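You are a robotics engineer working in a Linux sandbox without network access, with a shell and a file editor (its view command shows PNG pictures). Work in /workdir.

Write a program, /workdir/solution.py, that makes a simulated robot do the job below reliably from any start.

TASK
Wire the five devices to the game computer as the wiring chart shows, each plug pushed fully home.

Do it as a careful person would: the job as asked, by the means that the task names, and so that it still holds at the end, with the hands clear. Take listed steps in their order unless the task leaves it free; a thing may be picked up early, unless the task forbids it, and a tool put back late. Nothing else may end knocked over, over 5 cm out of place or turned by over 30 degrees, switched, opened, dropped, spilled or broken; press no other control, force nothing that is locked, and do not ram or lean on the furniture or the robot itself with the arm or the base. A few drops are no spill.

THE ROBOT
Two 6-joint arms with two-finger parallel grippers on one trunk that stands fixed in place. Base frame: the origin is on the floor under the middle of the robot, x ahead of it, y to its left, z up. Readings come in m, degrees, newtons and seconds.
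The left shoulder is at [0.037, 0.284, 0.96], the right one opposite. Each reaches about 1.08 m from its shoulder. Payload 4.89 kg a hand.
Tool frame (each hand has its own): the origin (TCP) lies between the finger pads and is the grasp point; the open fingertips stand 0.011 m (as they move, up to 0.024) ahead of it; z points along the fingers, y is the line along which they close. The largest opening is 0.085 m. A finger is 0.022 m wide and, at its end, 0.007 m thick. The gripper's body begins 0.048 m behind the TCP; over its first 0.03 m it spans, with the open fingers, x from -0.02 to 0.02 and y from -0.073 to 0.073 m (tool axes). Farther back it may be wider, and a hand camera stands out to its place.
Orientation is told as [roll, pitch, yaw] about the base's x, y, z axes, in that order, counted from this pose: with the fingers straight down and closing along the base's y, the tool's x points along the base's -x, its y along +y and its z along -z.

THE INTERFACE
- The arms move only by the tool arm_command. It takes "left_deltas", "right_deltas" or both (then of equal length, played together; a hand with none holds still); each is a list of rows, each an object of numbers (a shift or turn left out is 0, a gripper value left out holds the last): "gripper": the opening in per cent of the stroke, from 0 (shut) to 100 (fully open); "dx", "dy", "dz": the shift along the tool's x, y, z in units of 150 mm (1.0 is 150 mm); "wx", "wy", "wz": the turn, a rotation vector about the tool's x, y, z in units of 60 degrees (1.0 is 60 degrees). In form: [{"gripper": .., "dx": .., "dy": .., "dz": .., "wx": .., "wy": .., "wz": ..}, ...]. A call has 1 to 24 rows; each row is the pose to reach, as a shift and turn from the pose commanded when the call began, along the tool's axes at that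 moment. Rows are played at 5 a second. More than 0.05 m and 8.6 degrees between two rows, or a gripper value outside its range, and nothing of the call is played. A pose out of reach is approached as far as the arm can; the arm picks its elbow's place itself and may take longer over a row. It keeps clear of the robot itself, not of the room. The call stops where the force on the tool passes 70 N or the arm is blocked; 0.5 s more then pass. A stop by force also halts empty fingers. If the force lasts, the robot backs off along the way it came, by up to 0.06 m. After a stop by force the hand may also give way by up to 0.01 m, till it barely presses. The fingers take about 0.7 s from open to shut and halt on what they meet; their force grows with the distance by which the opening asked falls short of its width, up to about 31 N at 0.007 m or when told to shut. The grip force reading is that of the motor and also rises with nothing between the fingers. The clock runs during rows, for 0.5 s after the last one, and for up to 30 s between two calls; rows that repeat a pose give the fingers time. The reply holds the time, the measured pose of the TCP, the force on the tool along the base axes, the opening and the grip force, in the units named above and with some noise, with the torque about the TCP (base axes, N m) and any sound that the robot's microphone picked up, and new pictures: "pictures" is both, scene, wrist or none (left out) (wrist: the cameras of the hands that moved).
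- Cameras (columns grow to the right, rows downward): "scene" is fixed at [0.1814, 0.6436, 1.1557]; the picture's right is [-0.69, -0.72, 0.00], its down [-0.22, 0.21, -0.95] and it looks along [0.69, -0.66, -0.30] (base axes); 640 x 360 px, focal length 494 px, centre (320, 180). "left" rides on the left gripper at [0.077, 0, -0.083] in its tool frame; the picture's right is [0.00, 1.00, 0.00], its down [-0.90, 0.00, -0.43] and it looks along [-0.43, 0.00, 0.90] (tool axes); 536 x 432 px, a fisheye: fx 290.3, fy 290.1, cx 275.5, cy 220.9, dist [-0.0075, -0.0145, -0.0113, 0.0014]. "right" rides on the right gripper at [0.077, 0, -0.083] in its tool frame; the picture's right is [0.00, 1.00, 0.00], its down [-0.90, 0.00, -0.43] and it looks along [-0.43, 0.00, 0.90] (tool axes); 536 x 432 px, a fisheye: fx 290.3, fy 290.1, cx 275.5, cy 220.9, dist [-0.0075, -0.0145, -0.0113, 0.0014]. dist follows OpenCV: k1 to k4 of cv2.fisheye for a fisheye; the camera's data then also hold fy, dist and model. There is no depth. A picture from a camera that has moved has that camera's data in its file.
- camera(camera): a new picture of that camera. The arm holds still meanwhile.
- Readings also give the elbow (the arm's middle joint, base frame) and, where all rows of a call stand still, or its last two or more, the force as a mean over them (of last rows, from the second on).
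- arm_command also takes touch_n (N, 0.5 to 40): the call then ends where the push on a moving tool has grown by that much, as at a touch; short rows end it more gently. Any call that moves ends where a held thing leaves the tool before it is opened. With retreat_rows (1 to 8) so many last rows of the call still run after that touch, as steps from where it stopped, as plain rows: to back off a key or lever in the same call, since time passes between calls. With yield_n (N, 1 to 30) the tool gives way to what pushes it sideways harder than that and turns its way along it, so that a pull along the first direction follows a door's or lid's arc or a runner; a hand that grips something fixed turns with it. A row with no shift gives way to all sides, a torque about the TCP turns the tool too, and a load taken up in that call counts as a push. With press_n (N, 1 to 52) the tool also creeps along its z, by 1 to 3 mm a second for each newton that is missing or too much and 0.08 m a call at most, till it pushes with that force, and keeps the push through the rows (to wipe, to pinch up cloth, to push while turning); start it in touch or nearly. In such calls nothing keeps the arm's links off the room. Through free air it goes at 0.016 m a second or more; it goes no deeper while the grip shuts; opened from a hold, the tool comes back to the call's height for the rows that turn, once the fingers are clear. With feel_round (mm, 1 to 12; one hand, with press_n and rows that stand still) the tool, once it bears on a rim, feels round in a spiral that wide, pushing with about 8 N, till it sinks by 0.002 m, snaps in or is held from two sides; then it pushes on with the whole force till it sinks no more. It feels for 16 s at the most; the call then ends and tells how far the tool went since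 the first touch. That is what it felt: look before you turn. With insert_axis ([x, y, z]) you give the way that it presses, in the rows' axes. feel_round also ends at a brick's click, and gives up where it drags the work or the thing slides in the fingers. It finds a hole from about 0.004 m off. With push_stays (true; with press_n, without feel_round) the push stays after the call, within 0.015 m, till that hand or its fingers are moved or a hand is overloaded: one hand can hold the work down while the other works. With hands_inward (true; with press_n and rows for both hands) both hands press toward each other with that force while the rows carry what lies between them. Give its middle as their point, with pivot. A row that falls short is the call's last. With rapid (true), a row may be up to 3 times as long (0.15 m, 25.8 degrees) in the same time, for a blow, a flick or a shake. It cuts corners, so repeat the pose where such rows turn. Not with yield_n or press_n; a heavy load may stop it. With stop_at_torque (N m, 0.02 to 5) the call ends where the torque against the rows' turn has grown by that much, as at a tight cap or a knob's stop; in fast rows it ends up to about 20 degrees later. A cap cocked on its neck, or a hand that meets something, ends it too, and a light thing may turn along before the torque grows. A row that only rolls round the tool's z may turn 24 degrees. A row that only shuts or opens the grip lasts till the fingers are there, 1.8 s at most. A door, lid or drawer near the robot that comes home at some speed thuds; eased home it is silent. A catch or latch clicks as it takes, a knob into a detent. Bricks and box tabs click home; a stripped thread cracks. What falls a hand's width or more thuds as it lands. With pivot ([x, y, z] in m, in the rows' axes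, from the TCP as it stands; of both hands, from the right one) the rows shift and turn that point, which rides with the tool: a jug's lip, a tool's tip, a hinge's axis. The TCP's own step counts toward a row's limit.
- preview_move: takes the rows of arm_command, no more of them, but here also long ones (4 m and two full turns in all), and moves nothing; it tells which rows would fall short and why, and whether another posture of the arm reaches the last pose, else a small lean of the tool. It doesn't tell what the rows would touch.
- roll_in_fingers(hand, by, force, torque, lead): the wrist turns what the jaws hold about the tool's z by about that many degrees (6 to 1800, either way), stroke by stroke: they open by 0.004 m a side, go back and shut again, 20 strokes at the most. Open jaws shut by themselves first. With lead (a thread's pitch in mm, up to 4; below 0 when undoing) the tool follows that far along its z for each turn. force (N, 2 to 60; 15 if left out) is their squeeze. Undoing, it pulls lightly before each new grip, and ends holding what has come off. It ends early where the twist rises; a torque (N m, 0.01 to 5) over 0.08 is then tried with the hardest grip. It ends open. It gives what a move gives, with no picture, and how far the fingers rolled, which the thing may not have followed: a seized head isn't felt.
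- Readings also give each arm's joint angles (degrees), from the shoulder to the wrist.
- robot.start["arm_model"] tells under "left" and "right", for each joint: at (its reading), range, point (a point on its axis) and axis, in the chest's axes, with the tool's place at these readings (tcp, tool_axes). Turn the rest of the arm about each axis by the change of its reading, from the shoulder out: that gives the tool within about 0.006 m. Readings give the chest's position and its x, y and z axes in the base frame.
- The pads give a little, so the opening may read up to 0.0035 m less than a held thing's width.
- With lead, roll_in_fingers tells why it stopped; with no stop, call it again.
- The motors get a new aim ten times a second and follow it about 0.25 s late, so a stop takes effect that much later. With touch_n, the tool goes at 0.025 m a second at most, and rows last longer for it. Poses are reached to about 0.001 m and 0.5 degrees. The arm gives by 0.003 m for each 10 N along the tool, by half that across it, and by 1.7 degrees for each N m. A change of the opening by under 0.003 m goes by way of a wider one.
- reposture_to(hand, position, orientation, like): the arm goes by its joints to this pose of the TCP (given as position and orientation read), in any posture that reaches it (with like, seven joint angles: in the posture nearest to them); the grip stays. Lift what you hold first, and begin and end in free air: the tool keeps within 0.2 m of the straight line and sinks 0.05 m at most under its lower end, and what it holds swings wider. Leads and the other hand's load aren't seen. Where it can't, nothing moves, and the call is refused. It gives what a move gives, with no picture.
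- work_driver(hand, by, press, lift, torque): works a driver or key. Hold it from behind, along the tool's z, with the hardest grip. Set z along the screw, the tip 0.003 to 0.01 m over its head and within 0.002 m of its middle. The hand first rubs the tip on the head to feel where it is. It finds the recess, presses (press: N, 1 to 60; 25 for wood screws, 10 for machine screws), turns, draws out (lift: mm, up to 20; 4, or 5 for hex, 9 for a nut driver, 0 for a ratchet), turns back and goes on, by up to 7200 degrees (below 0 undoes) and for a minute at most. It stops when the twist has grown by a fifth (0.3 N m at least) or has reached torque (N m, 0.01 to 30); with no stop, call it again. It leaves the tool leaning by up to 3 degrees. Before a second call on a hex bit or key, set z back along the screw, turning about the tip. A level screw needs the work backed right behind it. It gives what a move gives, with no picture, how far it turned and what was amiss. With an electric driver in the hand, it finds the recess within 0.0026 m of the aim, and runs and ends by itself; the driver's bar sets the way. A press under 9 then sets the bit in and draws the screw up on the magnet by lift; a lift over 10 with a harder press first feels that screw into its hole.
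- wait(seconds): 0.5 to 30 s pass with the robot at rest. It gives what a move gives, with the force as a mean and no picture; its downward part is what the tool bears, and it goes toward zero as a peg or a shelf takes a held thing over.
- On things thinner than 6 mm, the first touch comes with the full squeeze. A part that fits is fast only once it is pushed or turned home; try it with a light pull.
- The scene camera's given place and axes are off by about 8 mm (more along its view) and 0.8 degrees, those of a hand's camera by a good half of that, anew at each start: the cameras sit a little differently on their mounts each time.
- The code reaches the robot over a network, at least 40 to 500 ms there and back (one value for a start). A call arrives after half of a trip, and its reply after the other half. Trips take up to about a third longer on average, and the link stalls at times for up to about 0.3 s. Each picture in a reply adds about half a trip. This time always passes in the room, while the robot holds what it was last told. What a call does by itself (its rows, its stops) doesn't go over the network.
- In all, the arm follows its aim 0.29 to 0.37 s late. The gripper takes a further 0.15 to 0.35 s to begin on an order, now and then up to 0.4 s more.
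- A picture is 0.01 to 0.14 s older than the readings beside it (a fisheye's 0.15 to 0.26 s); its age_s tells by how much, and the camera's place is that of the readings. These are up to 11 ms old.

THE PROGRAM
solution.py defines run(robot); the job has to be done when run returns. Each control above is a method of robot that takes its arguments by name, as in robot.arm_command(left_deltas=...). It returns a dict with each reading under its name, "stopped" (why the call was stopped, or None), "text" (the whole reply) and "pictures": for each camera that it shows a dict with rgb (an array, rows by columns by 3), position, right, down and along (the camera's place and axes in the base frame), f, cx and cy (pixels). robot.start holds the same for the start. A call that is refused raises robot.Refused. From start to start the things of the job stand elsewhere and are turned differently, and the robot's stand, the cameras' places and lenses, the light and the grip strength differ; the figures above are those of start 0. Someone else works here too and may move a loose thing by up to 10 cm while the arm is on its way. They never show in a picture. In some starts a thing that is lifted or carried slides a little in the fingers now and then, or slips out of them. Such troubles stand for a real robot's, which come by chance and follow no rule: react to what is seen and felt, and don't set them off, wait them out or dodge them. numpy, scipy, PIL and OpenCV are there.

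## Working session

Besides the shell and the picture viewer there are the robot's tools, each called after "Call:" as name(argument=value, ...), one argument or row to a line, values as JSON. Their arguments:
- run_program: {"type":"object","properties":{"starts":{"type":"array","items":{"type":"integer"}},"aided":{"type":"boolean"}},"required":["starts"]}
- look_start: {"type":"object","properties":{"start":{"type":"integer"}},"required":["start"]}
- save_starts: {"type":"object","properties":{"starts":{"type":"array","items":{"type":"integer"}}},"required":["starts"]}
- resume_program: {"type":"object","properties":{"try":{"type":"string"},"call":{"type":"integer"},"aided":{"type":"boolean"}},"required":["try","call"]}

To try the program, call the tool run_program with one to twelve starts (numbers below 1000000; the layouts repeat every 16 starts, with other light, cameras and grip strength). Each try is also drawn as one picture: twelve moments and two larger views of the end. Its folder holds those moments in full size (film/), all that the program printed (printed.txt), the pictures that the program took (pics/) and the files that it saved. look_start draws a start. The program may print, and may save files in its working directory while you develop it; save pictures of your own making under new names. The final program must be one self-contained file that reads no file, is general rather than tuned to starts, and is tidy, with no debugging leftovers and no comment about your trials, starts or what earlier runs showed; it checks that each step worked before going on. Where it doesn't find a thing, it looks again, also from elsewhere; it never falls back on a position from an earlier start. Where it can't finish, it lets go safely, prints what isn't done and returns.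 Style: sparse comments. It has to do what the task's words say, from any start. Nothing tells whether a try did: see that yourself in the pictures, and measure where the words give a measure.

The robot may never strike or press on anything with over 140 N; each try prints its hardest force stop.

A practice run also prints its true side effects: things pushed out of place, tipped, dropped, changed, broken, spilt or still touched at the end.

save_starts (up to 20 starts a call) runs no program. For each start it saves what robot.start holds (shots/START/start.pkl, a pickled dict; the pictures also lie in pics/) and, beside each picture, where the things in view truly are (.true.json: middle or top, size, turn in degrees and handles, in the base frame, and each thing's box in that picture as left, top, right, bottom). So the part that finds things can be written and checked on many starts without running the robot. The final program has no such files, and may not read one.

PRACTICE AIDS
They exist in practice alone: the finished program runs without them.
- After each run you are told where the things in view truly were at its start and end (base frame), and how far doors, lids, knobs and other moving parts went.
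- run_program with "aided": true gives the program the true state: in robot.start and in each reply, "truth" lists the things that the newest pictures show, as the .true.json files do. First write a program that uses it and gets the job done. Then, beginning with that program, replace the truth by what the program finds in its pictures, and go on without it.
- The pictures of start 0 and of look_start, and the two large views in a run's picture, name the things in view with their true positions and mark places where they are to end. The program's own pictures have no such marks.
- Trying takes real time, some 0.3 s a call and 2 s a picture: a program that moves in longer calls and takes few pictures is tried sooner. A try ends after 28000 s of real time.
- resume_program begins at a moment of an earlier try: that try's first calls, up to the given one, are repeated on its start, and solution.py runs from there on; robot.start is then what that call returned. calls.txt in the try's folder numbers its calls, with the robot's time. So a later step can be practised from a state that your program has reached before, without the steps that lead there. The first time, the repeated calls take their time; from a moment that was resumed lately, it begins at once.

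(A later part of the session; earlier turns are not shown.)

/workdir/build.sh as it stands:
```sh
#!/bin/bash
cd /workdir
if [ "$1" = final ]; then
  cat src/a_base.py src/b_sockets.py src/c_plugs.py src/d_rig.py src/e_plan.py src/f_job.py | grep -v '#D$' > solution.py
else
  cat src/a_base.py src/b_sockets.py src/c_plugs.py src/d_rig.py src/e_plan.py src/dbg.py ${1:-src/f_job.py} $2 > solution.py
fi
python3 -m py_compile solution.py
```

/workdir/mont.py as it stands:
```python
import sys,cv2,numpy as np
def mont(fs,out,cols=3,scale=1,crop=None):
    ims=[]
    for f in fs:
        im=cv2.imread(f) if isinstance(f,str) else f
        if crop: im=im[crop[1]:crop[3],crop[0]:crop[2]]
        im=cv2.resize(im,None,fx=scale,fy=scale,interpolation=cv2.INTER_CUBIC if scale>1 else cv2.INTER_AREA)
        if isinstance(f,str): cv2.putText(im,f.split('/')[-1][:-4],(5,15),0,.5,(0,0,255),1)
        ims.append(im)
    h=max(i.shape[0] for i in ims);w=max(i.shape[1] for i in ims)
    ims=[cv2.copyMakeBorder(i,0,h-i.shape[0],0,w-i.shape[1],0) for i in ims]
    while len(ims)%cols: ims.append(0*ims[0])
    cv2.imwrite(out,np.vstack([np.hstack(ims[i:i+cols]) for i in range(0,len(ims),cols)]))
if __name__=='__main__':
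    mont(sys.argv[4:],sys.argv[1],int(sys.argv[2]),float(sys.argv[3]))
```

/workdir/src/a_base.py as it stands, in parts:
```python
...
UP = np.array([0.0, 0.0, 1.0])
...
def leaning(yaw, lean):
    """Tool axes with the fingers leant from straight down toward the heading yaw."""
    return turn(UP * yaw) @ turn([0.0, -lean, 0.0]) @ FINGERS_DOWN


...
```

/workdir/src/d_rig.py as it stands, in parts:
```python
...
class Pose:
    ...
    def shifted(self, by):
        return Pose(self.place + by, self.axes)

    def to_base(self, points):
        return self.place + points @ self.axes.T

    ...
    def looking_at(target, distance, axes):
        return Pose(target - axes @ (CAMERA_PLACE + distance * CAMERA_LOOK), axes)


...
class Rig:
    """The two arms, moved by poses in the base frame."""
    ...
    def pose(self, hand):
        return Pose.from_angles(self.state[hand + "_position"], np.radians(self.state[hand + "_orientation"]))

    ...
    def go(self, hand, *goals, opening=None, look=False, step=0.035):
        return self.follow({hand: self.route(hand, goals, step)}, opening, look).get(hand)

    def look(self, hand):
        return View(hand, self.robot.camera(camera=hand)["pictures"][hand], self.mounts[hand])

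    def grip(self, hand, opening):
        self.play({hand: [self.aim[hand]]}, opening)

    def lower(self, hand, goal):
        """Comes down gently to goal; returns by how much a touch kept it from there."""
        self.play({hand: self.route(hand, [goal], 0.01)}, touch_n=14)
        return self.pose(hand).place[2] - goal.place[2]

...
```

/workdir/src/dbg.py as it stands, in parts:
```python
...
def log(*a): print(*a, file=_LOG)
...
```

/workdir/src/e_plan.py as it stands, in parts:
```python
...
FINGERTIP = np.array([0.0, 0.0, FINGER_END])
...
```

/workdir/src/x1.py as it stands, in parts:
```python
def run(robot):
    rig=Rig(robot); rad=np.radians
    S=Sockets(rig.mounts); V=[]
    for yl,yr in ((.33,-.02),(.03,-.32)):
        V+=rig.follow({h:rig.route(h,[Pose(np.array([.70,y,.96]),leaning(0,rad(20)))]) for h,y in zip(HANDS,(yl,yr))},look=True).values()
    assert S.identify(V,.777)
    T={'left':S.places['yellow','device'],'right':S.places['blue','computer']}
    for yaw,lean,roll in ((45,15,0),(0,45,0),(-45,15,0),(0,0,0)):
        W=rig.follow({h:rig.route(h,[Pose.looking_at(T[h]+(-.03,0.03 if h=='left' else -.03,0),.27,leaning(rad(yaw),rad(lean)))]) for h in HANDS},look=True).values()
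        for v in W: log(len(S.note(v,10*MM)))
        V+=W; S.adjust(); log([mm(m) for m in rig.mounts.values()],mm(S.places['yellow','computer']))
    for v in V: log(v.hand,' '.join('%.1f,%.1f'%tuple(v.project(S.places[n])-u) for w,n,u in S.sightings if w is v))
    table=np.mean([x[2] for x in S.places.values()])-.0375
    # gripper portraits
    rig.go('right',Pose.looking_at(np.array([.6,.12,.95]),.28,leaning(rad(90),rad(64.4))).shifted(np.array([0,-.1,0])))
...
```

```bash
cd /workdir; for s in 30 29 25; do echo "== $s"; grep -v '^   call\|^  option\|^held\|^corded\|^tip\|^mounts' runs/009_start$s/out.txt | grep -v '^loose' | sed "s/'computer'/c/; s/'device'/d/" | awk '/^inspect/{print; next} /^hover/{print "   hover",$2,$3,$4,$5,$8,$9; next} {print}' | cut -c1-130 | sed 's/^STEP/\nSTEP/' | tr '\n' '|' | sed 's/||/\n/g' | cut -c1-420; echo; done
```

```text
== 30
|STEP blue ('blue', c) right |   hover [91.4, -73.3, 7.4] 94.0 1.00 grasp|MISHAP TEST laid on its side
STEP blue ('blue', c) right |   hover [91.7, -73.9, 7.3] 95.3 1.00 grasp|TEST weak press False [-9.4, 0.3, -0.5]|inspect {'bc': 3.5}|inspect {'bc': 2.5}|PUSH HOME ('blue', c) 2.5|inspect {'bc': -1.5}
STEP purple ('purple', c) left |   hover [183.0, 63.9, 6.4] 91.1 1.00 grasp|MISHAP TEST laid on its side
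STEP purple ('purple', c) left |   hover [185.3, 63.9, 6.1] 92.7 1.00 grasp|TEST weak press False [-4.8, 0.8, 0.1]|inspect {'bc': -1.0, 'pc': 4.0}|inspect {'bc': -1.0, 'pc': 4.0}|PUSH HOME ('purple', c) 4.0|inspect {'bc': -1.5, 'pc': 0.0}
STEP red ('red', c) left |   hover [95.5, 96.8, 6.7] -107.1 0.95 grasp|MISHAP TEST laid on its side
STEP yellow ('yellow', c) left |   hover [143.5, -41.0, 6.2] -86.4 0.97 grasp|TEST weak press False [-7.1, 0.7, -0.2]|inspect {'yc': 6.0, 'bc': -1.5, 'pc': 0.0}|inspect {'yc': 3.0, 'bc': -2.0, 'pc': 0.0}|PUSH HOME ('yellow', c) 3.0|inspect {'pc': 0.0, 'bc': -2.0, 'yc': 1.5}
STEP red ('red', c) left |   hover [97.0, 97.4, 6.9] -107.6 0.99 grasp|TEST weak press False [-4.7, 0.7, 0.7]|inspect {'pc': 0.0, 'rc': 4.5, 'bc': -2.0, 'yc': 0.0}|inspect {'pc': -1.0, 'rc': 4.5, 'bc': -2.0, 'yc': 0.0}|PUSH HOME ('red', c) 4.5|inspect {'yc': 0.0, 'rc': -0.5, 'bc': -2.0, 'pc': 0.0}
STEP green None left cord|   hover [52.4, 108.5, 5.8] -90.9 0.94 grasp|put down 1.2 [131.0, 270.0, 27.4] [-0.3, -28.0, 68.4]
STEP green ('green', c) left |   hover [131.1, 218.3, 6.0] -93.1 0.97 grasp|TEST weak press False [-10.8, 0.4, 0.6]|inspect {'rc': -0.5, 'gc': 6.0, 'yc': -1.0, 'pc': 0.0, 'bc': -1.5}|inspect {'rc': -0.5, 'gc': 6.0, 'yc': -1.0, 'pc': 0.0, 'bc': -1.5}|PUSH HOME ('green', c) 6.0|inspect {'rc': 0.0, 'pc': 0.0, 'yc': 0.0, 'gc': 0.0, 'bc': -1.0}
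STEP blue ('blue', d) right |   hover [81.6, -393.5, 6.8] -74.8 1.00 grasp|clicked True 14.2
STEP yellow ('yellow', d) left |   hover [169.3, 306.1, 6.0] 93.6 1.00 grasp|clicked True 12.6
STEP purple ('purple', d) right |   hover [175.8, -311.8, 6.8] -80.5 1.00 grasp|clicked True 9.9
STEP red ('red', d) left |   hover [98.4, 310.4, 6.1] 70.9 1.00 grasp|clicked True 10.1
STEP green ('green', d) left |   hover [95.3, 405.6, 5.7] 74.0 1.00 grasp|clicked True 16.6|inspect {'rc': 1.0, 'yd': -0.5, 'rd': 0.0, 'pc': 0.0, 'yc': 0.5, 'gc': 0.0, 'pd': 0.0, 'gd': -1.5, 'bd': -1.0, 'bc': -1.5}|

== 29
|STEP purple ('purple', c) right |   hover [71.8, -18.0, 6.3] 90.8 1.00 grasp|MISHAP TEST laid on its side
STEP blue ('blue', c) right |   hover [173.7, -35.0, 7.1] 98.0 1.00 grasp|MISHAP TEST laid on its side
STEP green ('green', c) left |   hover [192.3, 67.6, 5.4] -106.7 1.00 grasp|TEST weak press False [-8.9, 0.4, 0.9]|inspect {'gc': 7.0}|inspect {'gc': 5.0}|PUSH HOME ('green', c) 5.0|inspect {'gc': 2.0}
STEP purple ('purple', c) right |   hover [75.3, -18.7, 5.8] 93.6 1.00 grasp|TEST weak press False [-3.8, 1.0, -0.6]|inspect {'pc': 3.5, 'gc': -0.5}|inspect {'pc': 3.5, 'gc': -0.5}|PUSH HOME ('purple', c) 3.5|inspect {'pc': 0.5, 'gc': 1.0}
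STEP yellow ('yellow', c) left |   hover [128.9, 79.3, 5.7] -101.4 0.98 grasp|TEST weak press False [-7.7, 0.8, -0.2]|inspect {'pc': 0.5, 'yc': 3.5, 'gc': 0.0}|inspect {'pc': 0.0, 'yc': 3.5, 'gc': -0.5}|PUSH HOME ('yellow', c) 3.5|inspect {'pc': 0.5, 'yc': 1.0, 'gc': 0.0}
STEP red ('red', c) right |   hover [216.9, -73.2, 5.7] -92.8 0.96 grasp|MISHAP TEST laid on its side
STEP blue ('blue', c) right |   hover [178.5, -34.0, 7.1] 101.3 1.00 grasp|TEST weak press False [-8.2, -0.2, 0.0]|inspect {'bc': 3.5, 'pc': 0.5, 'yc': 0.0, 'gc': -0.5}|inspect {'bc': 3.5, 'pc': -1.5, 'yc': 0.0, 'gc': -1.0}|PUSH HOME ('blue', c) 3.5|inspect {'pc': 0.0, 'bc': -1.5, 'yc': 1.0, 'gc': 0.0}
STEP red ('red', c) right |   hover [216.3, -71.2, 5.5] -93.2 0.96 grasp|TEST weak press False [-5.0, -0.0, -0.6]|inspect {'rc': 4.5, 'bc': -2.0, 'yc': 0.5, 'gc': 0.5, 'pc': 0.5}|inspect {'rc': 4.0, 'bc': -2.0, 'yc': 0.5, 'gc': -0.5, 'pc': 0.5}|PUSH HOME ('red', c) 4.0|inspect {'rc': -0.5, 'bc': -1.5, 'yc': 3.5, 'gc': 0.0, 'pc': 0.5}|inspect {'rc': -1.0, 'bc': -2.0, 'yc': 0.5, 'gc': -0.5, 'pc': 0.5}
STEP green ('green', d) left |   hover [79.8, 350.9, 6.0] 62.8 1.00 grasp|clicked True 16.3
STEP purple ('purple', d) right |   hover [83.0, -345.0, 6.1] -77.9 1.00 grasp|clicked True 8.7
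STEP yellow ('yellow', d) left |   hover [137.8, 312.3, 5.9] 89.9 1.00 grasp|clicked True 11.9
STEP blue ('blue', d) right |   hover [143.7, -349.2, 6.9] -67.4 1.00 grasp|clicked True 14.1
STEP red ('red', d) left |   hover [195.9, 302.7, 5.8] 87.1 1.00 grasp|MISHAP the plug did not click in|put down 0.2 [50.8, 271.6, 29.0] [0.1, -14.6, 0.2]
STEP red ('red', d) left |   hover [49.7, 283.6, 6.0] 32.1 1.00 grasp|clicked True 10.2|inspect {'bd': -2.0, 'yd': -0.5, 'pd': -0.5, 'rc': 0.5, 'bc': -1.0, 'yc': 4.0, 'gc': 0.5, 'gd': -2.0, 'rd': 0.0, 'pc': 0.5}|inspect {'bd': -2.0, 'yd': -0.5, 'pd': -0.5, 'rc': -1.0, 'bc': -1.5, 'yc': 1.0, 'gc': -0.5, 'gd': -2.0, 'rd': -0.5, 'pc': 0.5}|

== 25
|STEP purple None right cord|   hover [53.0, -99.7, 6.0] 105.3 0.94 grasp|put down 0.6 [85.9, -103.3, 27.4] [0.0, -28.0, 49.4]
STEP green ('green', c) left |   hover [58.1, 34.0, 5.2] -89.7 1.00 grasp|TEST weak press False [-10.1, 0.0, -0.3]|inspect {'gc': 6.0}|inspect {'gc': 5.0}|PUSH HOME ('green', c) 5.0|inspect {'gc': 0.0}
STEP yellow ('yellow', c) right |   hover [100.1, -14.1, 6.3] -87.6 0.94 grasp|TEST weak press False [-5.7, 0.5, -0.2]|inspect {'yc': 6.0, 'gc': -0.5}|inspect {'yc': 3.0, 'gc': -0.5}|PUSH HOME ('yellow', c) 3.0|inspect {'yc': 0.5, 'gc': 0.0}
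STEP red ('red', c) right |   hover [176.7, -10.4, 6.0] -85.9 0.97 grasp|MISHAP TEST laid on its side
STEP red ('red', c) right |   hover [174.4, -11.1, 6.1] -85.6 0.97 grasp|TEST weak press False [-3.4, -0.1, 0.1]|inspect {'rc': 3.5, 'yc': -1.0, 'gc': 0.0}|inspect {'rc': 3.5, 'yc': -1.0, 'gc': 0.0}|PUSH HOME ('red', c) 3.5|inspect {'yc': -2.0, 'rc': 0.0, 'gc': -0.5}
STEP blue ('blue', c) right |   hover [113.1, -122.4, 7.1] 101.6 1.00 grasp|MISHAP TEST laid on its side
STEP purple ('purple', c) right |   hover [73.5, -49.9, 6.3] 90.3 1.00 grasp|MISHAP TEST laid on its side
STEP blue ('blue', c) right |   hover [115.9, -122.5, 7.1] 104.7 1.00 grasp|TEST weak press False [-9.5, 0.6, -0.5]|inspect {'yc': -0.5, 'bc': 3.5, 'rc': 0.0, 'gc': -0.5}|inspect {'yc': -1.5, 'bc': 3.5, 'rc': -1.0, 'gc': -0.5}|PUSH HOME ('blue', c) 3.5|inspect {'bc': -1.5, 'rc': -1.0, 'yc': -0.5, 'gc': 1.5}
STEP purple ('purple', c) right |   hover [78.9, -49.8, 6.1] 98.4 1.00 grasp|TEST weak press False [-4.5, -0.4, 0.1]|inspect {'pc': 4.0, 'bc': -1.5, 'yc': -0.5, 'gc': -1.0, 'rc': 0.0}|inspect {'pc': 4.0, 'bc': -2.0, 'yc': -0.5, 'gc': -2.0, 'rc': 0.0}|PUSH HOME ('purple', c) 4.0|inspect {'pc': 0.0, 'bc': -1.0, 'yc': -0.5, 'gc': 0.0, 'rc': 0.0}
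STEP red ('red', d) left |   hover [200.1, 333.4, 5.8] 99.7 1.00 grasp|clicked True 8.6
STEP green ('green', d) left |   hover [61.6, 400.5, 5.7] 73.1 1.00 grasp|clicked True 15.3
STEP yellow ('yellow', d) left |   hover [121.8, 319.3, 5.8] 85.9 1.00 grasp|clicked True 13.1
STEP blue ('blue', d) right |   hover [71.7, -392.0, 7.1] -72.7 1.00 grasp|clicked True 13.2
STEP purple None right cord|   hover [30.6, -356.7, 5.9] -86.7 0.84 grasp|put down 1.4 [127.7, -168.2, 25.5] [0.0, -2.9, -41.1]
STEP purple ('purple', d) right |   hover [82.0, -237.8, 5.9] -49.4 1.00 grasp|clicked True 9.7|inspect {'pc': -0.5, 'bc': inf, 'bd': 0.0, 'yc': 0.5, 'yd': -1.0, 'pd': -1.0, 'gc': 0.0, 'gd': -1.0, 'rc': -0.5, 'rd': 0.0}|inspect {'pc': -0.5, 'bc': inf, 'bd': 0.0, 'yc': -1.5, 'yd': -1.0, 'pd': -1.0, 'gc': -1.0, 'gd': -1.0, 'rc': -1.0, 'rd': -0.5}|
```

```bash
cd /workdir; f=runs/009_start25/out.txt; n=$(grep -n "STEP blue ('blue', 'device')" $f | cut -d: -f1); tail -n +$n $f | sed "s/'insert_axis': \[[^]]*\]//" | cut -c1-260; echo ======; grep -A9 -m1 "STEP blue" runs/009_start30/out.txt | tail -4 | cut -c1-200;  grep -B9 -m1 MISHAP runs/009_start30/out.txt | cut -c1-200; echo =====;  grep -h "press_n': 35" runs/009*/out.txt | sed "s/'insert_axis': \[[^]]*\]//" | cut -c1-200
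```

```text
STEP blue ('blue', 'device') right 
   call 626.0 right 12 err [1.4, 0.5, -0.3] [0.2, -0.3, -0.0] F [-0.4, 0.0, 0.8] w 30.0 {}  
   call 626.0 left 12 err [0.9, 0.9, -4.4] [-0.3, -1.0, -0.2] F [-0.4, 0.3, 0.6] w 30.5 {}  
   call 628.2 right 6 err [0.7, 0.2, -1.5] [-0.2, -0.4, 0.0] F [0.7, 0.7, 0.2] w 30.0 {}  
hover [71.7, -392.0, 7.1] -72.7 pitch -0.1 1.00  grasp 0.0 [74.5, -382.7, 26.2] [-0.0, -13.0, -72.7] 28.9 True
   call 631.0 right 4 err [0.9, -0.6, -0.8] [-0.0, -0.2, 0.0] F [0.1, 0.4, -0.4] w 29.0 {}  
   call 632.7 right 2 err [0.6, 0.1, -0.2] [-0.0, -0.2, 0.0] F [0.3, 0.3, 1.0] w 29.0 {'touch_n': 14}  
   call 634.2 right 1 err [0.4, 0.5, 0.3] [-0.1, -0.2, 0.0] F [-0.4, 0.0, 1.8] w 16.2 {}  
held [-5.2, 0.8, 20.7] moved [0.2, 0.8, -0.1] [-0.2, 0.2, 0.1] fringe -0.63 score 1.00
corded 0.54
   call 639.6 right 19 err [0.9, 0.1, -0.6] [0.2, 0.1, 0.1] F [-1.0, -0.4, 0.1] w 16.2 {}  
held [-5.5, 0.5, 20.9] moved [0.3, -0.4, -0.1] [0.2, 0.5, 0.6] fringe -0.64 score 0.79
   call 641.7 right 4 err [0.7, 0.6, 0.3] [-0.1, -0.3, 0.0] F [0.7, -0.1, 0.2] w 16.2 {}  
tip [3.2, 0.6, 0.5]
   call 646.7 right 10 err [18.0, 0.1, 1.1] [-0.4, 2.9, 0.2] F [-1.7, -0.9, 0.0] w 16.2 {'press_n': 20, , 'feel_round': 3} stopped in row 10 (right hand): it sank and bears again, or is held from two sides; the commanded pose is now the measured one ['the righ
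tip [-13.2, 0.2, -0.7]
clicked True 13.2
   call 648.8 right 1 err [0.1, -0.2, -0.7] [0.0, 0.0, 0.0] F [-0.3, 0.8, -0.4] w 25.8 {}  
   call 651.3 right 8 err [-0.2, 0.0, -1.1] [0.0, 0.1, -0.0] F [-0.3, 0.0, 0.2] w 25.8 {}  
   call 655.2 left 13 err [1.1, -0.2, -0.4] [-0.1, -0.7, -0.0] F [0.3, 0.7, -0.4] w 35.6 {}  
   call 655.2 right 13 err [1.1, 0.1, 1.0] [-0.2, 0.2, -0.0] F [-0.2, -0.2, -0.2] w 34.9 {}  
loose {'purple': [([30.6, -356.7], -86.7, 0.84, '')]}
  option 8.3 1.4 ('purple', 'device') [65.8, -280.5] [0.0, -3.0, -37.7] right  cord tow
STEP purple None right cord
   call 659.4 right 10 err [0.5, -0.1, -0.3] [0.2, -0.1, -0.1] F [0.4, 0.9, 0.2] w 30.2 {}  
   call 659.4 left 10 err [1.0, 1.4, -2.9] [-0.3, -0.7, -0.2] F [0.5, 0.6, -0.3] w 30.4 {}  
   call 661.5 right 6 err [0.5, -0.8, -0.3] [0.2, 0.1, -0.1] F [0.1, 1.0, -0.6] w 30.2 {}  
hover [30.6, -356.7, 5.9] -86.7 pitch 0.0 0.84  grasp 1.4 [67.9, -278.3, 24.8] [0.0, -3.0, -41.1] 20.0 False
   call 663.6 right 4 err [0.6, 0.3, -0.0] [0.2, 0.1, 0.0] F [0.6, 0.7, -0.6] w 20.1 {}  
   call 665.3 right 2 err [0.4, 0.0, 0.1] [0.2, 0.1, 0.0] F [-0.7, -0.9, 0.8] w 20.1 {'touch_n': 14}  
   call 667.0 right 1 err [0.3, 0.0, 0.2] [0.1, 0.1, 0.0] F [-0.1, -0.7, 0.4] w 3.1 {}  
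put down 1.4 [127.7, -168.2, 25.5] [0.0, -2.9, -41.1]
   call 669.9 right 10 err [0.7, 0.0, -0.2] [0.1, 0.1, 0.0] F [-0.5, -0.3, 0.5] w 3.1 {}  
   call 671.6 right 2 err [0.4, 0.4, 0.3] [0.1, 0.1, 0.0] F [-0.6, -0.5, 0.0] w 3.1 {'touch_n': 14}  
   call 673.1 right 1 err [0.3, 0.2, 0.3] [0.1, 0.1, 0.0] F [0.4, -0.2, 0.3] w 13.3 {}  
   call 675.8 right 8 err [1.0, 0.3, -0.5] [-0.0, -0.1, 0.0] F [-0.7, -0.9, -0.3] w 13.3 {}  ['heard: pop']
   call 679.7 left 13 err [-0.2, 0.4, -0.8] [0.0, -0.3, -0.0] F [0.4, -0.7, 0.0] w 35.6 {}  
   call 679.7 right 13 err [0.3, 0.5, -0.5] [0.1, -0.0, -0.3] F [0.6, -0.3, -0.5] w 35.2 {}  
loose {'purple': [([82.0, -237.2], -47.4, 0.92, '')]}
  option 0.0 0.0 ('purple', 'device') [88.6, -230.1] [0.0, -13.0, -47.4] right fit  
STEP purple ('purple', 'device') right 
   call 683.2 right 10 err [-0.2, 0.4, -0.5] [-0.2, 0.1, -0.0] F [0.4, 0.2, 0.5] w 34.0 {}  
   call 683.2 left 10 err [-0.0, 0.1, -2.1] [-0.4, -0.6, -0.2] F [0.1, 0.6, 1.0] w 34.5 {}  
   call 685.3 right 6 err [0.1, 0.7, -0.1] [-0.2, 0.1, -0.0] F [-0.2, 0.0, 0.2] w 34.0 {}  
hover [82.0, -237.8, 5.9] -49.4 pitch -0.1 1.00  grasp 0.0 [88.3, -230.5, 26.2] [0.0, -13.0, -49.4] 33.8 True
   call 687.5 right 4 err [-0.5, 0.7, -0.3] [-0.2, 0.1, 0.1] F [0.2, -0.7, 0.3] w 34.0 {}  
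   call 689.2 right 2 err [0.4, 0.2, -0.2] [-0.1, 0.0, 0.1] F [0.8, 0.3, 0.2] w 34.0 {'touch_n': 14}  
   call 690.9 right 1 err [0.5, 0.3, 0.3] [-0.0, -0.1, 0.1] F [0.2, 0.6, 2.0] w 21.3 {}  
held [-4.4, 0.6, 21.7] moved [-0.4, 0.6, -0.1] [-0.4, -0.3, -0.3] fringe -0.58 score 0.82
corded 0.64
   call 695.7 right 16 err [-0.8, 0.1, -0.1] [0.2, 0.0, -0.0] F [0.1, -0.1, -0.2] w 20.7 {}  
held [-4.8, 0.5, 21.7] moved [0.5, -0.1, 0.0] [-0.1, 0.1, 0.2] fringe -0.59 score 0.68
   call 697.8 right 4 err [-0.5, -0.4, 0.1] [0.1, 0.1, 0.2] F [0.2, 0.1, 0.1] w 20.7 {}  
tip [4.5, -0.3, 0.0]
   call 702.5 right 10 err [15.0, 0.1, 1.1] [-0.1, 3.3, -0.1] F [-1.9, -0.4, 1.5] w 20.7 {'press_n': 20, , 'feel_round': 3} stopped in row 10 (right hand): it sank and bears again, or is held from two sides; the commanded pose is now the measured one ['the rig
tip [-9.7, -0.1, -0.7]
clicked True 9.7
   call 704.6 right 1 err [0.0, 0.2, -1.0] [0.0, -0.1, 0.0] F [0.5, 0.5, 0.8] w 30.6 {}  
   call 707.1 right 8 err [0.5, -0.2, 0.5] [0.0, -0.1, 0.0] F [-0.4, -1.0, -1.1] w 30.6 {}  
   call 711.4 left 16 err [-0.8, -1.3, 1.5] [-0.2, -0.2, -0.1] F [-0.1, 0.4, -0.2] w 34.5 {}  
   call 711.4 right 16 err [0.6, 0.3, 0.3] [-0.0, 0.2, -0.0] F [0.8, 0.7, -0.3] w 34.6 {}  
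inspect {'pc': -0.5, 'bc': inf, 'bd': 0.0, 'yc': 0.5, 'yd': -1.0, 'pd': -1.0, 'gc': 0.0, 'gd': -1.0, 'rc': -0.5, 'rd': 0.0}
   call 714.6 left 8 err [1.0, -0.6, -0.2] [-0.2, -0.2, -0.1] F [0.3, 0.5, 0.5] w 34.5 {}  
   call 714.6 right 8 err [0.9, -0.5, -0.5] [-0.0, 0.2, -0.0] F [-0.2, 0.5, -0.1] w 34.6 {}  
inspect {'pc': -0.5, 'bc': inf, 'bd': 0.0, 'yc': -1.5, 'yd': -1.0, 'pd': -1.0, 'gc': -1.0, 'gd': -1.0, 'rc': -1.0, 'rd': -0.5}
======
   call 37.9 right 3 err [0.3, -0.1, 0.8] [0.0, 0.0, 0.0] F [0.8, 0.7, -0.1] w 28.3 {'touch_n': 14}  
   call 39.3 right 1 err [0.3, -0.1, 0.7] [0.0, 0.0, 0.0] F [-0.3, 1.3, 0.6] w 16.3 {}  
held [-5.5, -0.5, 21.3] moved [0.3, -0.5, 0.1] [0.1, -0.5, 0.1] fringe -0.07 score 0.79
corded 0.63
   call 39.3 right 1 err [0.3, -0.1, 0.7] [0.0, 0.0, 0.0] F [-0.3, 1.3, 0.6] w 16.3 {}  
held [-5.5, -0.5, 21.3] moved [0.3, -0.5, 0.1] [0.1, -0.5, 0.1] fringe -0.07 score 0.79
corded 0.63
   call 41.5 right 1 err [-0.1, -0.2, -0.1] [0.0, 0.0, 0.0] F [0.2, -0.1, 1.6] w 22.0 {}  
   call 42.5 right 1 err [-0.1, 0.2, -0.2] [0.0, 0.0, 0.0] F [0.5, -0.1, 0.3] w 22.0 {}  
   call 44.0 right 1 err [-0.1, 0.2, -0.0] [0.0, 0.0, 0.0] F [-0.2, -0.1, 0.3] w 16.1 {}  
   call 46.5 right 9 err [0.3, -0.4, 0.2] [0.0, -0.1, 0.1] F [-0.9, -0.4, 0.9] w 16.1 {}  
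   call 48.4 right 1 err [0.3, -0.2, 0.1] [0.0, -0.1, 0.2] F [-0.1, -0.1, 0.1] w 20.8 {}  
   call 50.0 right 4 err [0.2, 0.6, 0.0] [0.0, -0.1, 0.2] F [0.2, 0.2, 0.5] w 20.8 {}  
MISHAP TEST laid on its side
=====
   call 110.4 left 10 err [6.4, -0.8, -0.8] [0.3, 1.6, 0.1] F [-36.3, 3.7, 4.5] w 6.6 {'press_n': 35, }  ['heard: snap']
   call 179.0 right 10 err [6.3, 0.5, -0.3] [-0.3, 1.5, 0.3] F [-33.7, -3.4, 2.8] w 7.1 {'press_n': 35, }  ['heard: snap']
   call 292.3 right 10 err [5.8, 0.6, -1.4] [-0.3, 1.5, 0.1] F [-36.5, -4.9, 4.1] w 6.9 {'press_n': 35, }  ['heard: snap']
   call 434.1 right 10 err [5.4, 0.7, -1.9] [-0.3, 1.5, -0.1] F [-35.5, -3.4, 2.7] w 6.8 {'press_n': 35, }  ['heard: snap']
   call 501.4 right 10 err [5.0, 0.5, -0.5] [-0.3, 1.5, 0.2] F [-37.0, -4.3, 4.0] w 6.7 {'press_n': 35, }  ['heard: snap']
   call 150.1 right 10 err [7.6, 1.3, 0.5] [-0.2, 1.4, 0.2] F [-34.4, -2.5, 4.5] w 7.2 {'press_n': 35, }  ['heard: snap']
   call 214.8 right 10 err [5.6, 0.4, -2.8] [-0.1, 1.7, 0.1] F [-32.1, -4.0, 2.3] w 7.1 {'press_n': 35, }  ['heard: snap']
   call 296.2 right 10 err [6.3, 1.1, -2.0] [-0.2, 1.6, 0.2] F [-36.7, -2.8, 1.0] w 7.0 {'press_n': 35, }  ['heard: snap']
   call 399.1 right 10 err [6.7, 0.8, -0.4] [-0.0, 1.5, 0.4] F [-34.2, -1.8, 1.7] w 7.1 {'press_n': 35, }  ['heard: snap']
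   call 475.9 right 10 err [6.6, 0.7, -2.3] [-0.1, 1.6, 0.2] F [-32.1, -2.8, 0.7] w 7.0 {'press_n': 35, }  ['heard: snap']
   call 115.6 right 10 err [5.5, 1.1, -1.4] [-0.1, 1.3, 0.3] F [-33.8, -3.3, 0.4] w 6.7 {'press_n': 35, }  ['heard: snap']
   call 217.0 left 10 err [6.3, 0.1, -0.2] [0.2, 1.6, -0.2] F [-33.1, 5.3, 3.1] w 7.1 {'press_n': 35, }  ['heard: snap']
   call 315.2 left 10 err [7.2, -0.4, -0.6] [0.2, 1.3, 0.1] F [-32.7, 4.7, 3.7] w 7.7 {'press_n': 35, }  ['heard: snap']
   call 386.5 left 10 err [6.9, 0.2, -2.7] [0.4, 1.5, 0.2] F [-35.2, 6.0, 3.9] w 7.3 {'press_n': 35, }  ['heard: snap']
   call 474.4 left 10 err [7.6, -0.4, -0.8] [0.3, 1.5, 0.2] F [-32.7, 2.7, 4.1] w 7.3 {'press_n': 35, }  ['heard: snap']
```

```bash
cd /workdir; grep -B22 -A3 "did not click" runs/009_start29/out.txt | sed "s/'insert_axis': \[[^]]*\]//" | cut -c1-420; ls runs/009_start25/pics/*.png | tail -16 | xargs -n1 basename | tr '\n' ' '
```

```text
tip [3.3, -0.4, -0.3]
   call 612.3 right 10 err [19.0, -0.6, 0.5] [0.1, 2.8, 0.4] F [-1.9, -0.4, 0.1] w 15.8 {'press_n': 20, , 'feel_round': 3} stopped in row 10 (right hand): it sank and bears again, or is held from two sides; the commanded pose is now the measured one ['the right tool went since the first touch: [0.0095, -0.0002, 0.0015]', 'heard: snap']
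tip [-14.1, -0.4, -1.4]
clicked True 14.1
   call 613.7 right 1 err [0.0, 0.1, -0.7] [0.0, 0.0, 0.0] F [-0.4, 0.0, -0.1] w 25.9 {}  
   call 616.2 right 8 err [0.6, -0.6, 2.8] [0.0, -0.0, -0.0] F [-0.7, -0.9, 0.4] w 25.9 {}  
   call 620.0 left 13 err [0.3, 2.5, -1.4] [0.2, 0.1, 0.1] F [-0.1, 0.1, -0.3] w 35.7 {}  
   call 620.0 right 13 err [2.0, 0.7, -0.4] [0.0, 0.2, -0.1] F [0.9, 0.3, 0.7] w 34.9 {}  
loose {'red': [([195.7, 301.6], 86.6, 0.95, '')]}
  option 0.0 0.0 ('red', 'device') [196.3, 292.0] [0.0, -13.0, 86.6] left fit  
STEP red ('red', 'device') left 
   call 624.8 left 14 err [0.6, -0.1, 1.8] [-0.1, -0.2, 0.0] F [-0.3, 0.4, 0.5] w 30.4 {}  
   call 624.8 right 14 err [3.9, -0.4, -2.0] [0.1, 0.0, 0.1] F [0.5, -0.8, 0.2] w 30.5 {}  
   call 626.9 left 6 err [-1.1, 0.3, 1.5] [-0.0, -0.1, -0.0] F [0.3, -0.2, -0.9] w 30.4 {}  
hover [195.9, 302.7, 5.8] 87.1 pitch -1.1 1.00  grasp 0.0 [196.4, 293.0, 26.2] [0.0, -13.0, 87.1] 29.8 True
   call 628.9 left 4 err [0.7, 1.3, 0.4] [-0.0, -0.1, -0.0] F [0.3, 0.4, 0.4] w 30.4 {}  
   call 630.6 left 3 err [0.9, 1.5, 0.1] [-0.0, -0.1, -0.0] F [-0.5, 0.1, 0.2] w 30.4 {'touch_n': 14}  
   call 632.0 left 1 err [0.6, 1.3, 0.8] [-0.1, -0.1, -0.0] F [-0.8, -0.1, 2.4] w 16.7 {}  
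held [-2.6, 0.1, 21.6] moved [-0.6, 0.1, -0.1] [-0.0, 0.4, -0.2] fringe 0.20 score 0.93
corded 0.67
   call 637.6 left 21 err [1.1, -1.2, -0.3] [0.4, -0.0, -0.1] F [-0.2, -0.7, 0.1] w 17.1 {}  
held [-2.1, 0.1, 22.2] moved [-0.4, -0.0, -0.7] [-0.3, -6.4, 0.8] fringe 0.10 score 0.69
MISHAP the plug did not click in
put down 0.2 [50.8, 271.6, 29.0] [0.1, -14.6, 0.2]
   call 639.4 left 3 err [-0.0, 0.4, 0.4] [0.3, -0.0, -0.1] F [0.3, 0.0, -0.6] w 17.1 {}  
   call 641.0 left 3 err [-0.2, 0.1, 0.8] [0.3, 0.1, -0.1] F [-0.5, -0.5, 1.8] w 17.1 {'touch_n': 14}  
261_right.png 263_right.png 267_right.png 268_right.png 274_left.png 274_right.png 276_right.png 284_left.png 284_right.png 287_right.png 291_right.png 292_right.png 297_left.png 297_right.png 298_left.png 298_right.png 
```

```bash
cd /workdir; p=runs/009_start25/pics; python3 mont.py v/b.png 2 1.4 $p/274_right.png $p/276_right.png $p/284_right.png $p/298_right.png; grep -c . runs/009_start25/calls.txt; sed -n 276,286p runs/009_start25/calls.txt | cut -c1-200
```

```text
252
```

View /workdir/v/b.png

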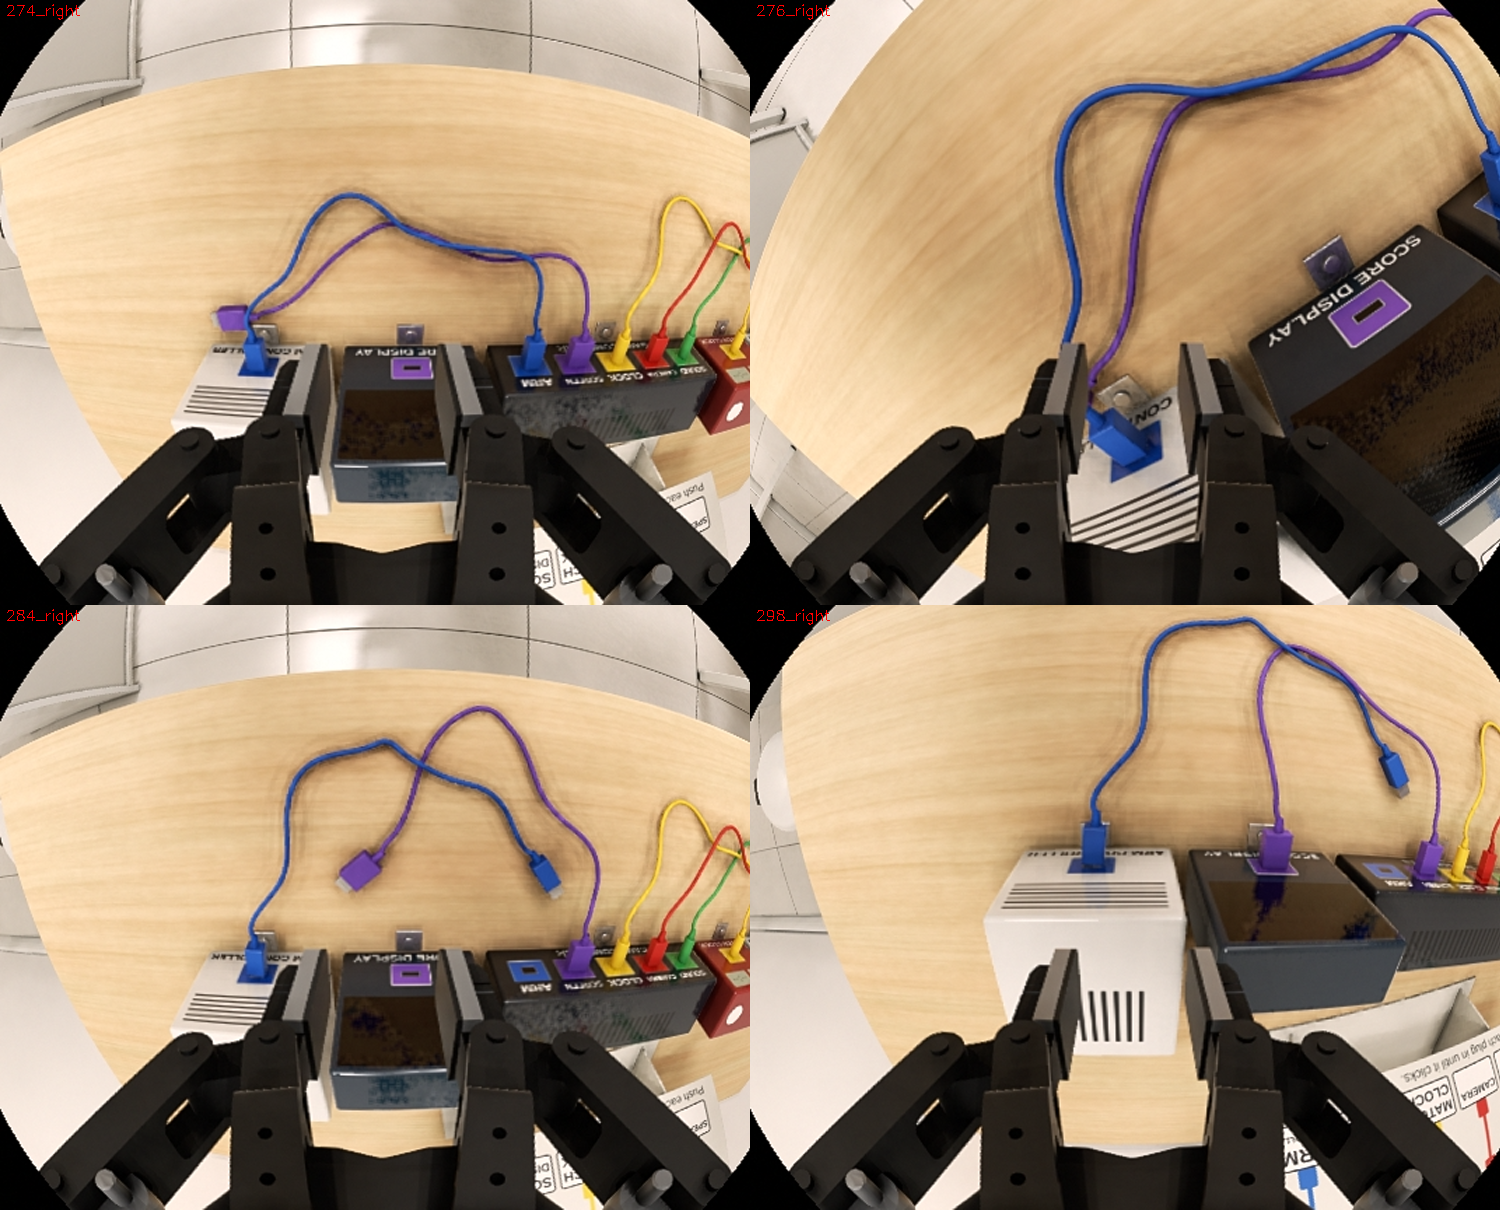

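```bash
cd /workdir; tail -24 runs/009_start25/calls.txt | cut -c1-150; grep -h -B6 'TEST laid' runs/009_start*/out.txt | grep -o 'F \[.*w [0-9.]*' | paste - - - - - - | cut -c1-230
```

```text
229 655.2 s arm_command
230 659.4 s arm_command
231 661.5 s arm_command
232 663.6 s arm_command
233 665.3 s arm_command
234 667.0 s arm_command
235 669.9 s arm_command
236 671.6 s arm_command
237 673.1 s arm_command
238 675.8 s arm_command
239 679.7 s arm_command
240 683.2 s arm_command
241 685.3 s arm_command
242 687.5 s arm_command
243 689.2 s arm_command
244 690.9 s arm_command
245 691.2 s camera
246 695.7 s arm_command
247 697.8 s arm_command
248 702.5 s arm_command
249 704.6 s arm_command
250 707.1 s arm_command
251 711.4 s arm_command
252 714.6 s arm_command
F [-0.6, 0.0, 2.6] w 22.8	F [-0.3, -1.2, 0.7] w 22.8	F [0.5, 0.9, 0.6] w 16.8	F [-0.3, -1.0, -0.2] w 16.8	F [0.0, -0.1, -0.2] w 22.5	F [-0.9, 0.1, 0.2] w 22.5
F [-1.7, 0.2, 0.8] w 21.7	F [0.2, -0.3, 0.2] w 21.7	F [-0.3, 0.7, -0.4] w 15.7	F [-0.3, -1.1, -0.4] w 15.7	F [-1.1, -0.8, -0.2] w 20.7	F [0.6, 0.1, -0.2] w 20.7
F [0.9, 0.4, 1.5] w 27.2	F [-0.5, -0.7, 0.1] w 27.2	F [0.8, 0.0, 0.7] w 21.0	F [0.0, -0.2, -0.9] w 21.0	F [1.0, -0.1, 2.0] w 25.6	F [-0.6, 0.0, -0.4] w 25.6
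F [-0.7, 0.4, 3.3] w 26.7	F [-0.6, 0.4, 0.2] w 26.7	F [0.1, 0.1, 1.0] w 21.0	F [3.6, 1.0, 10.1] w 21.0	F [1.1, 1.5, 3.8] w 25.3	F [0.1, 0.3, 0.2] w 25.3
F [-0.2, 0.0, 0.1] w 21.9	F [-0.6, 0.7, 0.4] w 21.9	F [0.3, 0.2, 0.6] w 16.0	F [3.6, -0.1, 8.3] w 16.0	F [0.6, 1.3, 1.7] w 20.2	F [-0.3, -0.4, -0.7] w 20.8
F [-0.2, 0.3, -0.3] w 22.8	F [0.5, 0.3, 0.5] w 22.8	F [-0.1, 0.3, 0.7] w 16.7	F [-0.6, -0.3, 0.2] w 16.7	F [0.9, 0.0, -0.2] w 21.5	F [-0.6, -1.1, 0.2] w 21.5
F [0.2, -0.1, 1.6] w 22.0	F [0.5, -0.1, 0.3] w 22.0	F [-0.2, -0.1, 0.3] w 16.1	F [-0.9, -0.4, 0.9] w 16.1	F [-0.1, -0.1, 0.1] w 20.8	F [0.2, 0.2, 0.5] w 20.8
F [-0.7, 0.6, 2.2] w 26.7	F [0.7, 0.5, 0.4] w 26.7	F [0.2, 0.3, 0.7] w 20.7	F [-0.2, 0.8, 1.1] w 20.7	F [0.2, 0.4, 2.7] w 25.5	F [0.0, -0.4, 0.0] w 25.5
F [-1.6, 2.8, 2.9] w 23.0	F [1.1, -0.1, 0.3] w 23.2	F [-0.4, -0.2, 0.4] w 16.7	F [0.5, 0.5, -0.4] w 16.7	F [0.3, 0.2, 0.2] w 21.6	F [0.0, -0.2, 0.1] w 21.6
```

```bash
cd /workdir; cat > src/x3.py <<'E'


def run(robot):
    rig = Rig(robot)
    here = rig.pose('right')
    tip = here.to_base(FINGERTIP)
    rig.go('left', Pose.looking_at(tip + UP * 0.04, 0.27, leaning(np.radians(-75), np.radians(35))), opening=0.085)
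    def shot():
        rig.look('left'); rig.look('right'); log('F', rig.state['right_force'])
    shot()
    rig.lower('right', here.shifted(-UP * 0.02)); shot()
    rig.grip('right', 0.0131); shot()
    for k in range(6):
        rig.go('right', rig.aim['right'].shifted(UP * 0.022 - (k < 2) * np.array([0.0075, 0, 0]))); shot()
E
./build.sh src/f_job.py src/x3.py
```

```text
(no output)
```

Call:
resume_program(
  try="009_start25",
  call=235,
)

```text
start 25: the program ran to its end; ended at 694 s after 27 calls; force stops 0; side effects: set blue lead is still touched; picture: runs/010_start25/film.png
truly, at the start (base frame, m): green lead middle [0.831, 0.152, 0.743]; green plug middle [0.832, -0.036, 0.746], turned -179.0 degrees; green plug middle [0.829, 0.34, 0.746], turned 1.0 degrees; red lead middle [0.699, 0.105, 0.743]; red plug middle [0.713, -0.08, 0.745], turned -176.0 degrees; red plug middle [0.686, 0.29, 0.745], turned 4.0 degrees; yellow lead middle [0.778, 0.102, 0.743]; yellow plug middle [0.789, -0.083, 0.746], turned -177.0 degrees; yellow plug middle [0.768, 0.288, 0.746], turned 3.0 degrees; purple lead middle [0.863, -0.359, 0.743]; purple plug middle [0.837, -0.171, 0.746], turned 16.0 degrees; purple plug middle [0.937, -0.528, 0.746], turned -164.0 degrees; blue lead middle [0.815, -0.375, 0.743]; blue plug middle [0.777, -0.191, 0.747], turned 12.0 degrees; blue plug middle [0.853, -0.558, 0.747], turned -168.0 degrees
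truly, at the end (base frame, m): green lead middle [0.8, 0.151, 0.76]; green plug middle [0.878, 0.022, 0.776], turned -91.0 degrees; green plug middle [0.878, 0.275, 0.776], turned -89.0 degrees; red lead middle [0.795, 0.091, 0.766]; red plug middle [0.875, -0.024, 0.776], turned -91.0 degrees; red plug middle [0.875, 0.202, 0.776], turned -90.0 degrees; yellow lead middle [0.786, 0.024, 0.758]; yellow plug middle [0.876, -0.07, 0.776], turned -91.0 degrees; yellow plug middle [0.876, 0.117, 0.777], turned -90.0 degrees; purple lead middle [0.749, -0.189, 0.751]; purple plug middle [0.875, -0.115, 0.777], turned -92.0 degrees; purple plug middle [0.806, -0.304, 0.746], turned -141.0 degrees; blue lead middle [0.793, -0.268, 0.827]; blue plug middle [0.875, -0.166, 0.78], turned -79.0 degrees; blue plug middle [0.875, -0.395, 0.779], turned -104.0 degrees; wiring chart middle [1.151, -0.053, 0.926], turned -81.0 degrees
```

```bash
cd /workdir; ls runs/010_start25/pics/*.png | xargs -n1 basename | tr '\n' ' '; cut -c1-160 runs/010_start25/out.txt; python3 - <<'E'
import glob,sys
from mont import mont
L=sorted(glob.glob('runs/010_start25/pics/*left.png')); R=sorted(glob.glob('runs/010_start25/pics/*right.png'))
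L=L[-9:];R=R[-9:]
mont([L[0],L[2],L[5],R[0],R[2],R[5]],'v/b.png',3,1.1)
E
```

```text
283_left.png 284_right.png 286_left.png 287_right.png 289_left.png 290_right.png 293_left.png 294_right.png 296_left.png 297_right.png 299_left.png 300_right.png 302_left.png 303_right.png 305_left.png 306_right.png 308_left.png 309_right.png    call 674.2 left 16 err [0.1, -0.6, -1.2] [0.1, -0.1, 0.1] F [0.1, 0.0, 0.5] w 85.4 {}  
F [-0.3, -1.0, -0.2]
   call 677.0 right 3 err [0.2, -0.5, 0.5] [0.1, -0.1, 0.0] F [-0.3, -0.6, 1.1] w 3.4 {'touch_n': 14}  
F [-0.3, -0.6, 1.1]
   call 679.6 right 1 err [-0.6, 0.5, 0.9] [-0.0, 0.0, -0.0] F [0.2, -0.7, -0.5] w 13.3 {}  
F [0.2, -0.7, -0.5]
   call 681.8 right 1 err [-0.6, -0.1, -0.1] [-0.0, -0.1, 0.0] F [1.4, -0.4, 0.1] w 13.3 {}  
F [1.4, -0.4, 0.1]
   call 684.0 right 1 err [-0.8, 0.6, 0.0] [-0.0, -0.1, 0.0] F [0.8, 0.0, 0.0] w 13.3 {}  
F [0.8, 0.0, 0.0]
   call 686.1 right 1 err [0.2, 0.1, 0.0] [-0.0, -0.1, 0.0] F [2.1, 0.4, -0.1] w 13.3 {}  
F [2.1, 0.4, -0.1]
   call 688.3 right 1 err [0.5, 0.2, -1.5] [-0.1, -0.1, 0.0] F [4.9, -0.4, -2.4] w 12.8 {}  
F [4.9, -0.4, -2.4]
   call 690.5 right 1 err [2.1, -1.1, -2.9] [-0.1, -0.5, 0.0] F [11.1, -3.8, -7.2] w 13.1 {}  
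F [11.1, -3.8, -7.2]
   call 692.7 right 1 err [3.5, -1.0, -5.8] [-0.2, -0.8, -0.1] F [19.3, -2.9, -15.8] w 12.8 {}  
F [19.3, -2.9, -15.8]
```

View /workdir/v/b.png

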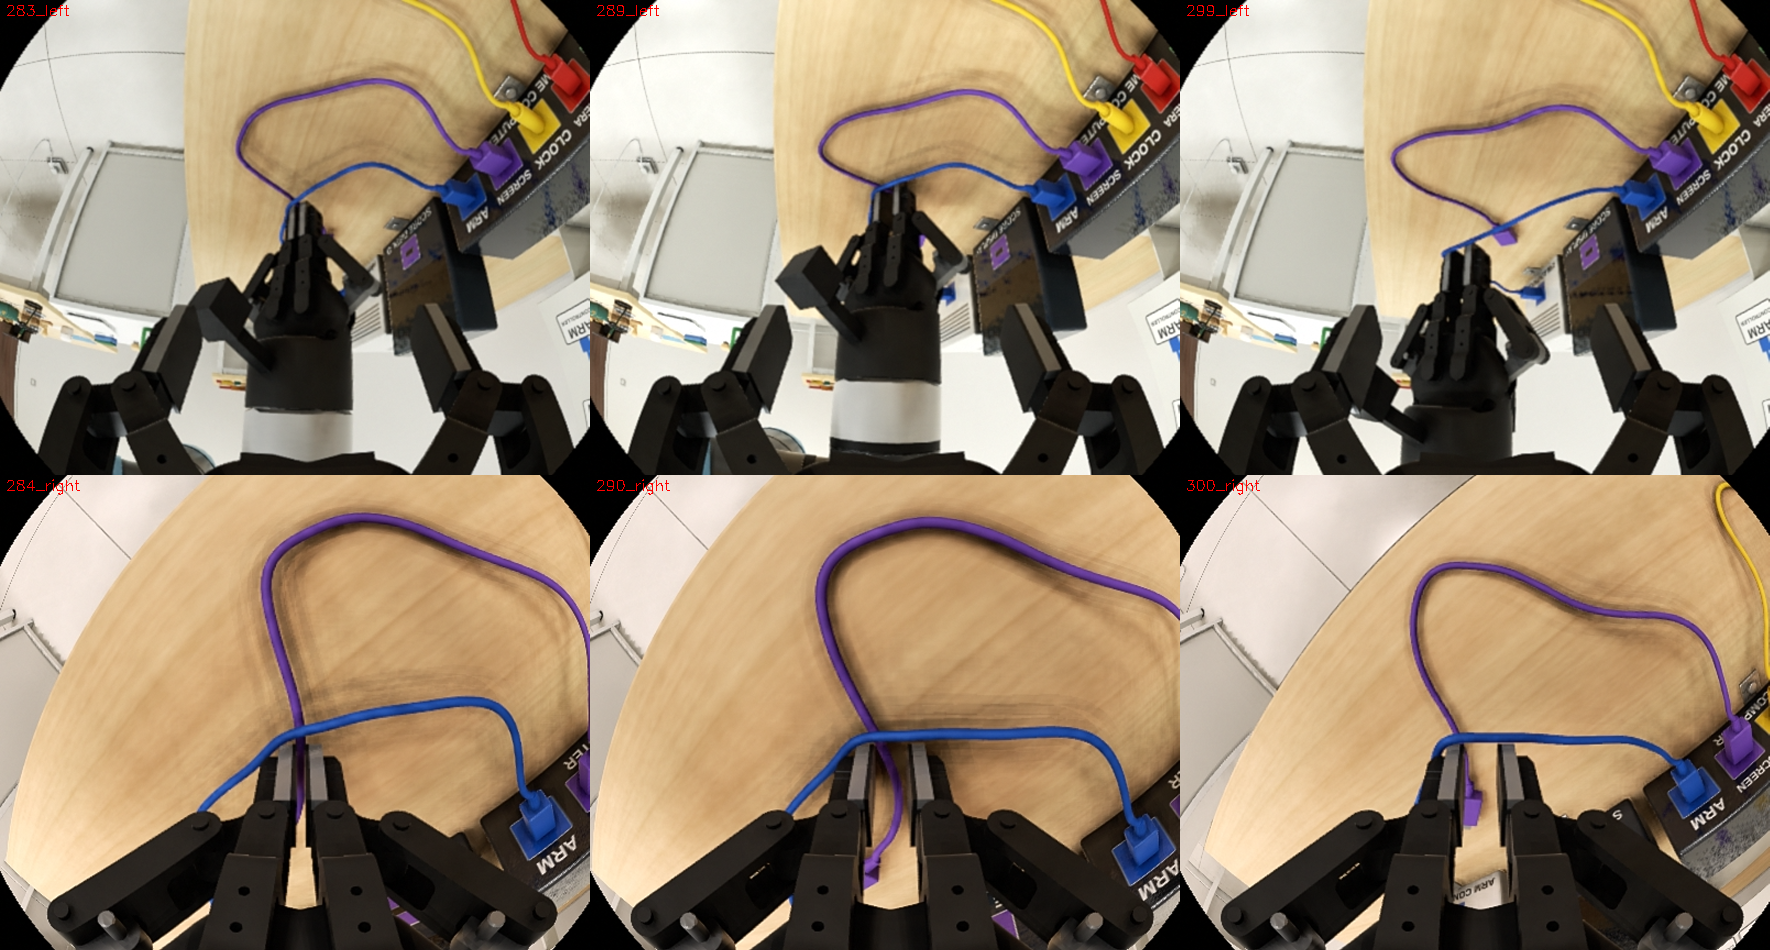

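```bash
cd /workdir; cat > src/x3.py <<'E'


def run(robot):
    rig = Rig(robot)
    here = rig.pose('right')
    def shot():
        rig.look('right'); log('F', rig.state['right_force'])
    rig.lower('right', here.shifted(-UP * 0.02))
    rig.grip('right', 0.0131)
    up = rig.aim['right'].shifted(UP * 0.03)
    rig.go('right', up, up.shifted(np.array([0.060, -0.110, 0])), step=0.02); shot()
    for k in range(2):
        rig.go('right', rig.aim['right'].shifted(UP * 0.06)); shot()
E
./build.sh src/f_job.py src/x3.py
```

```text
(no output)
```

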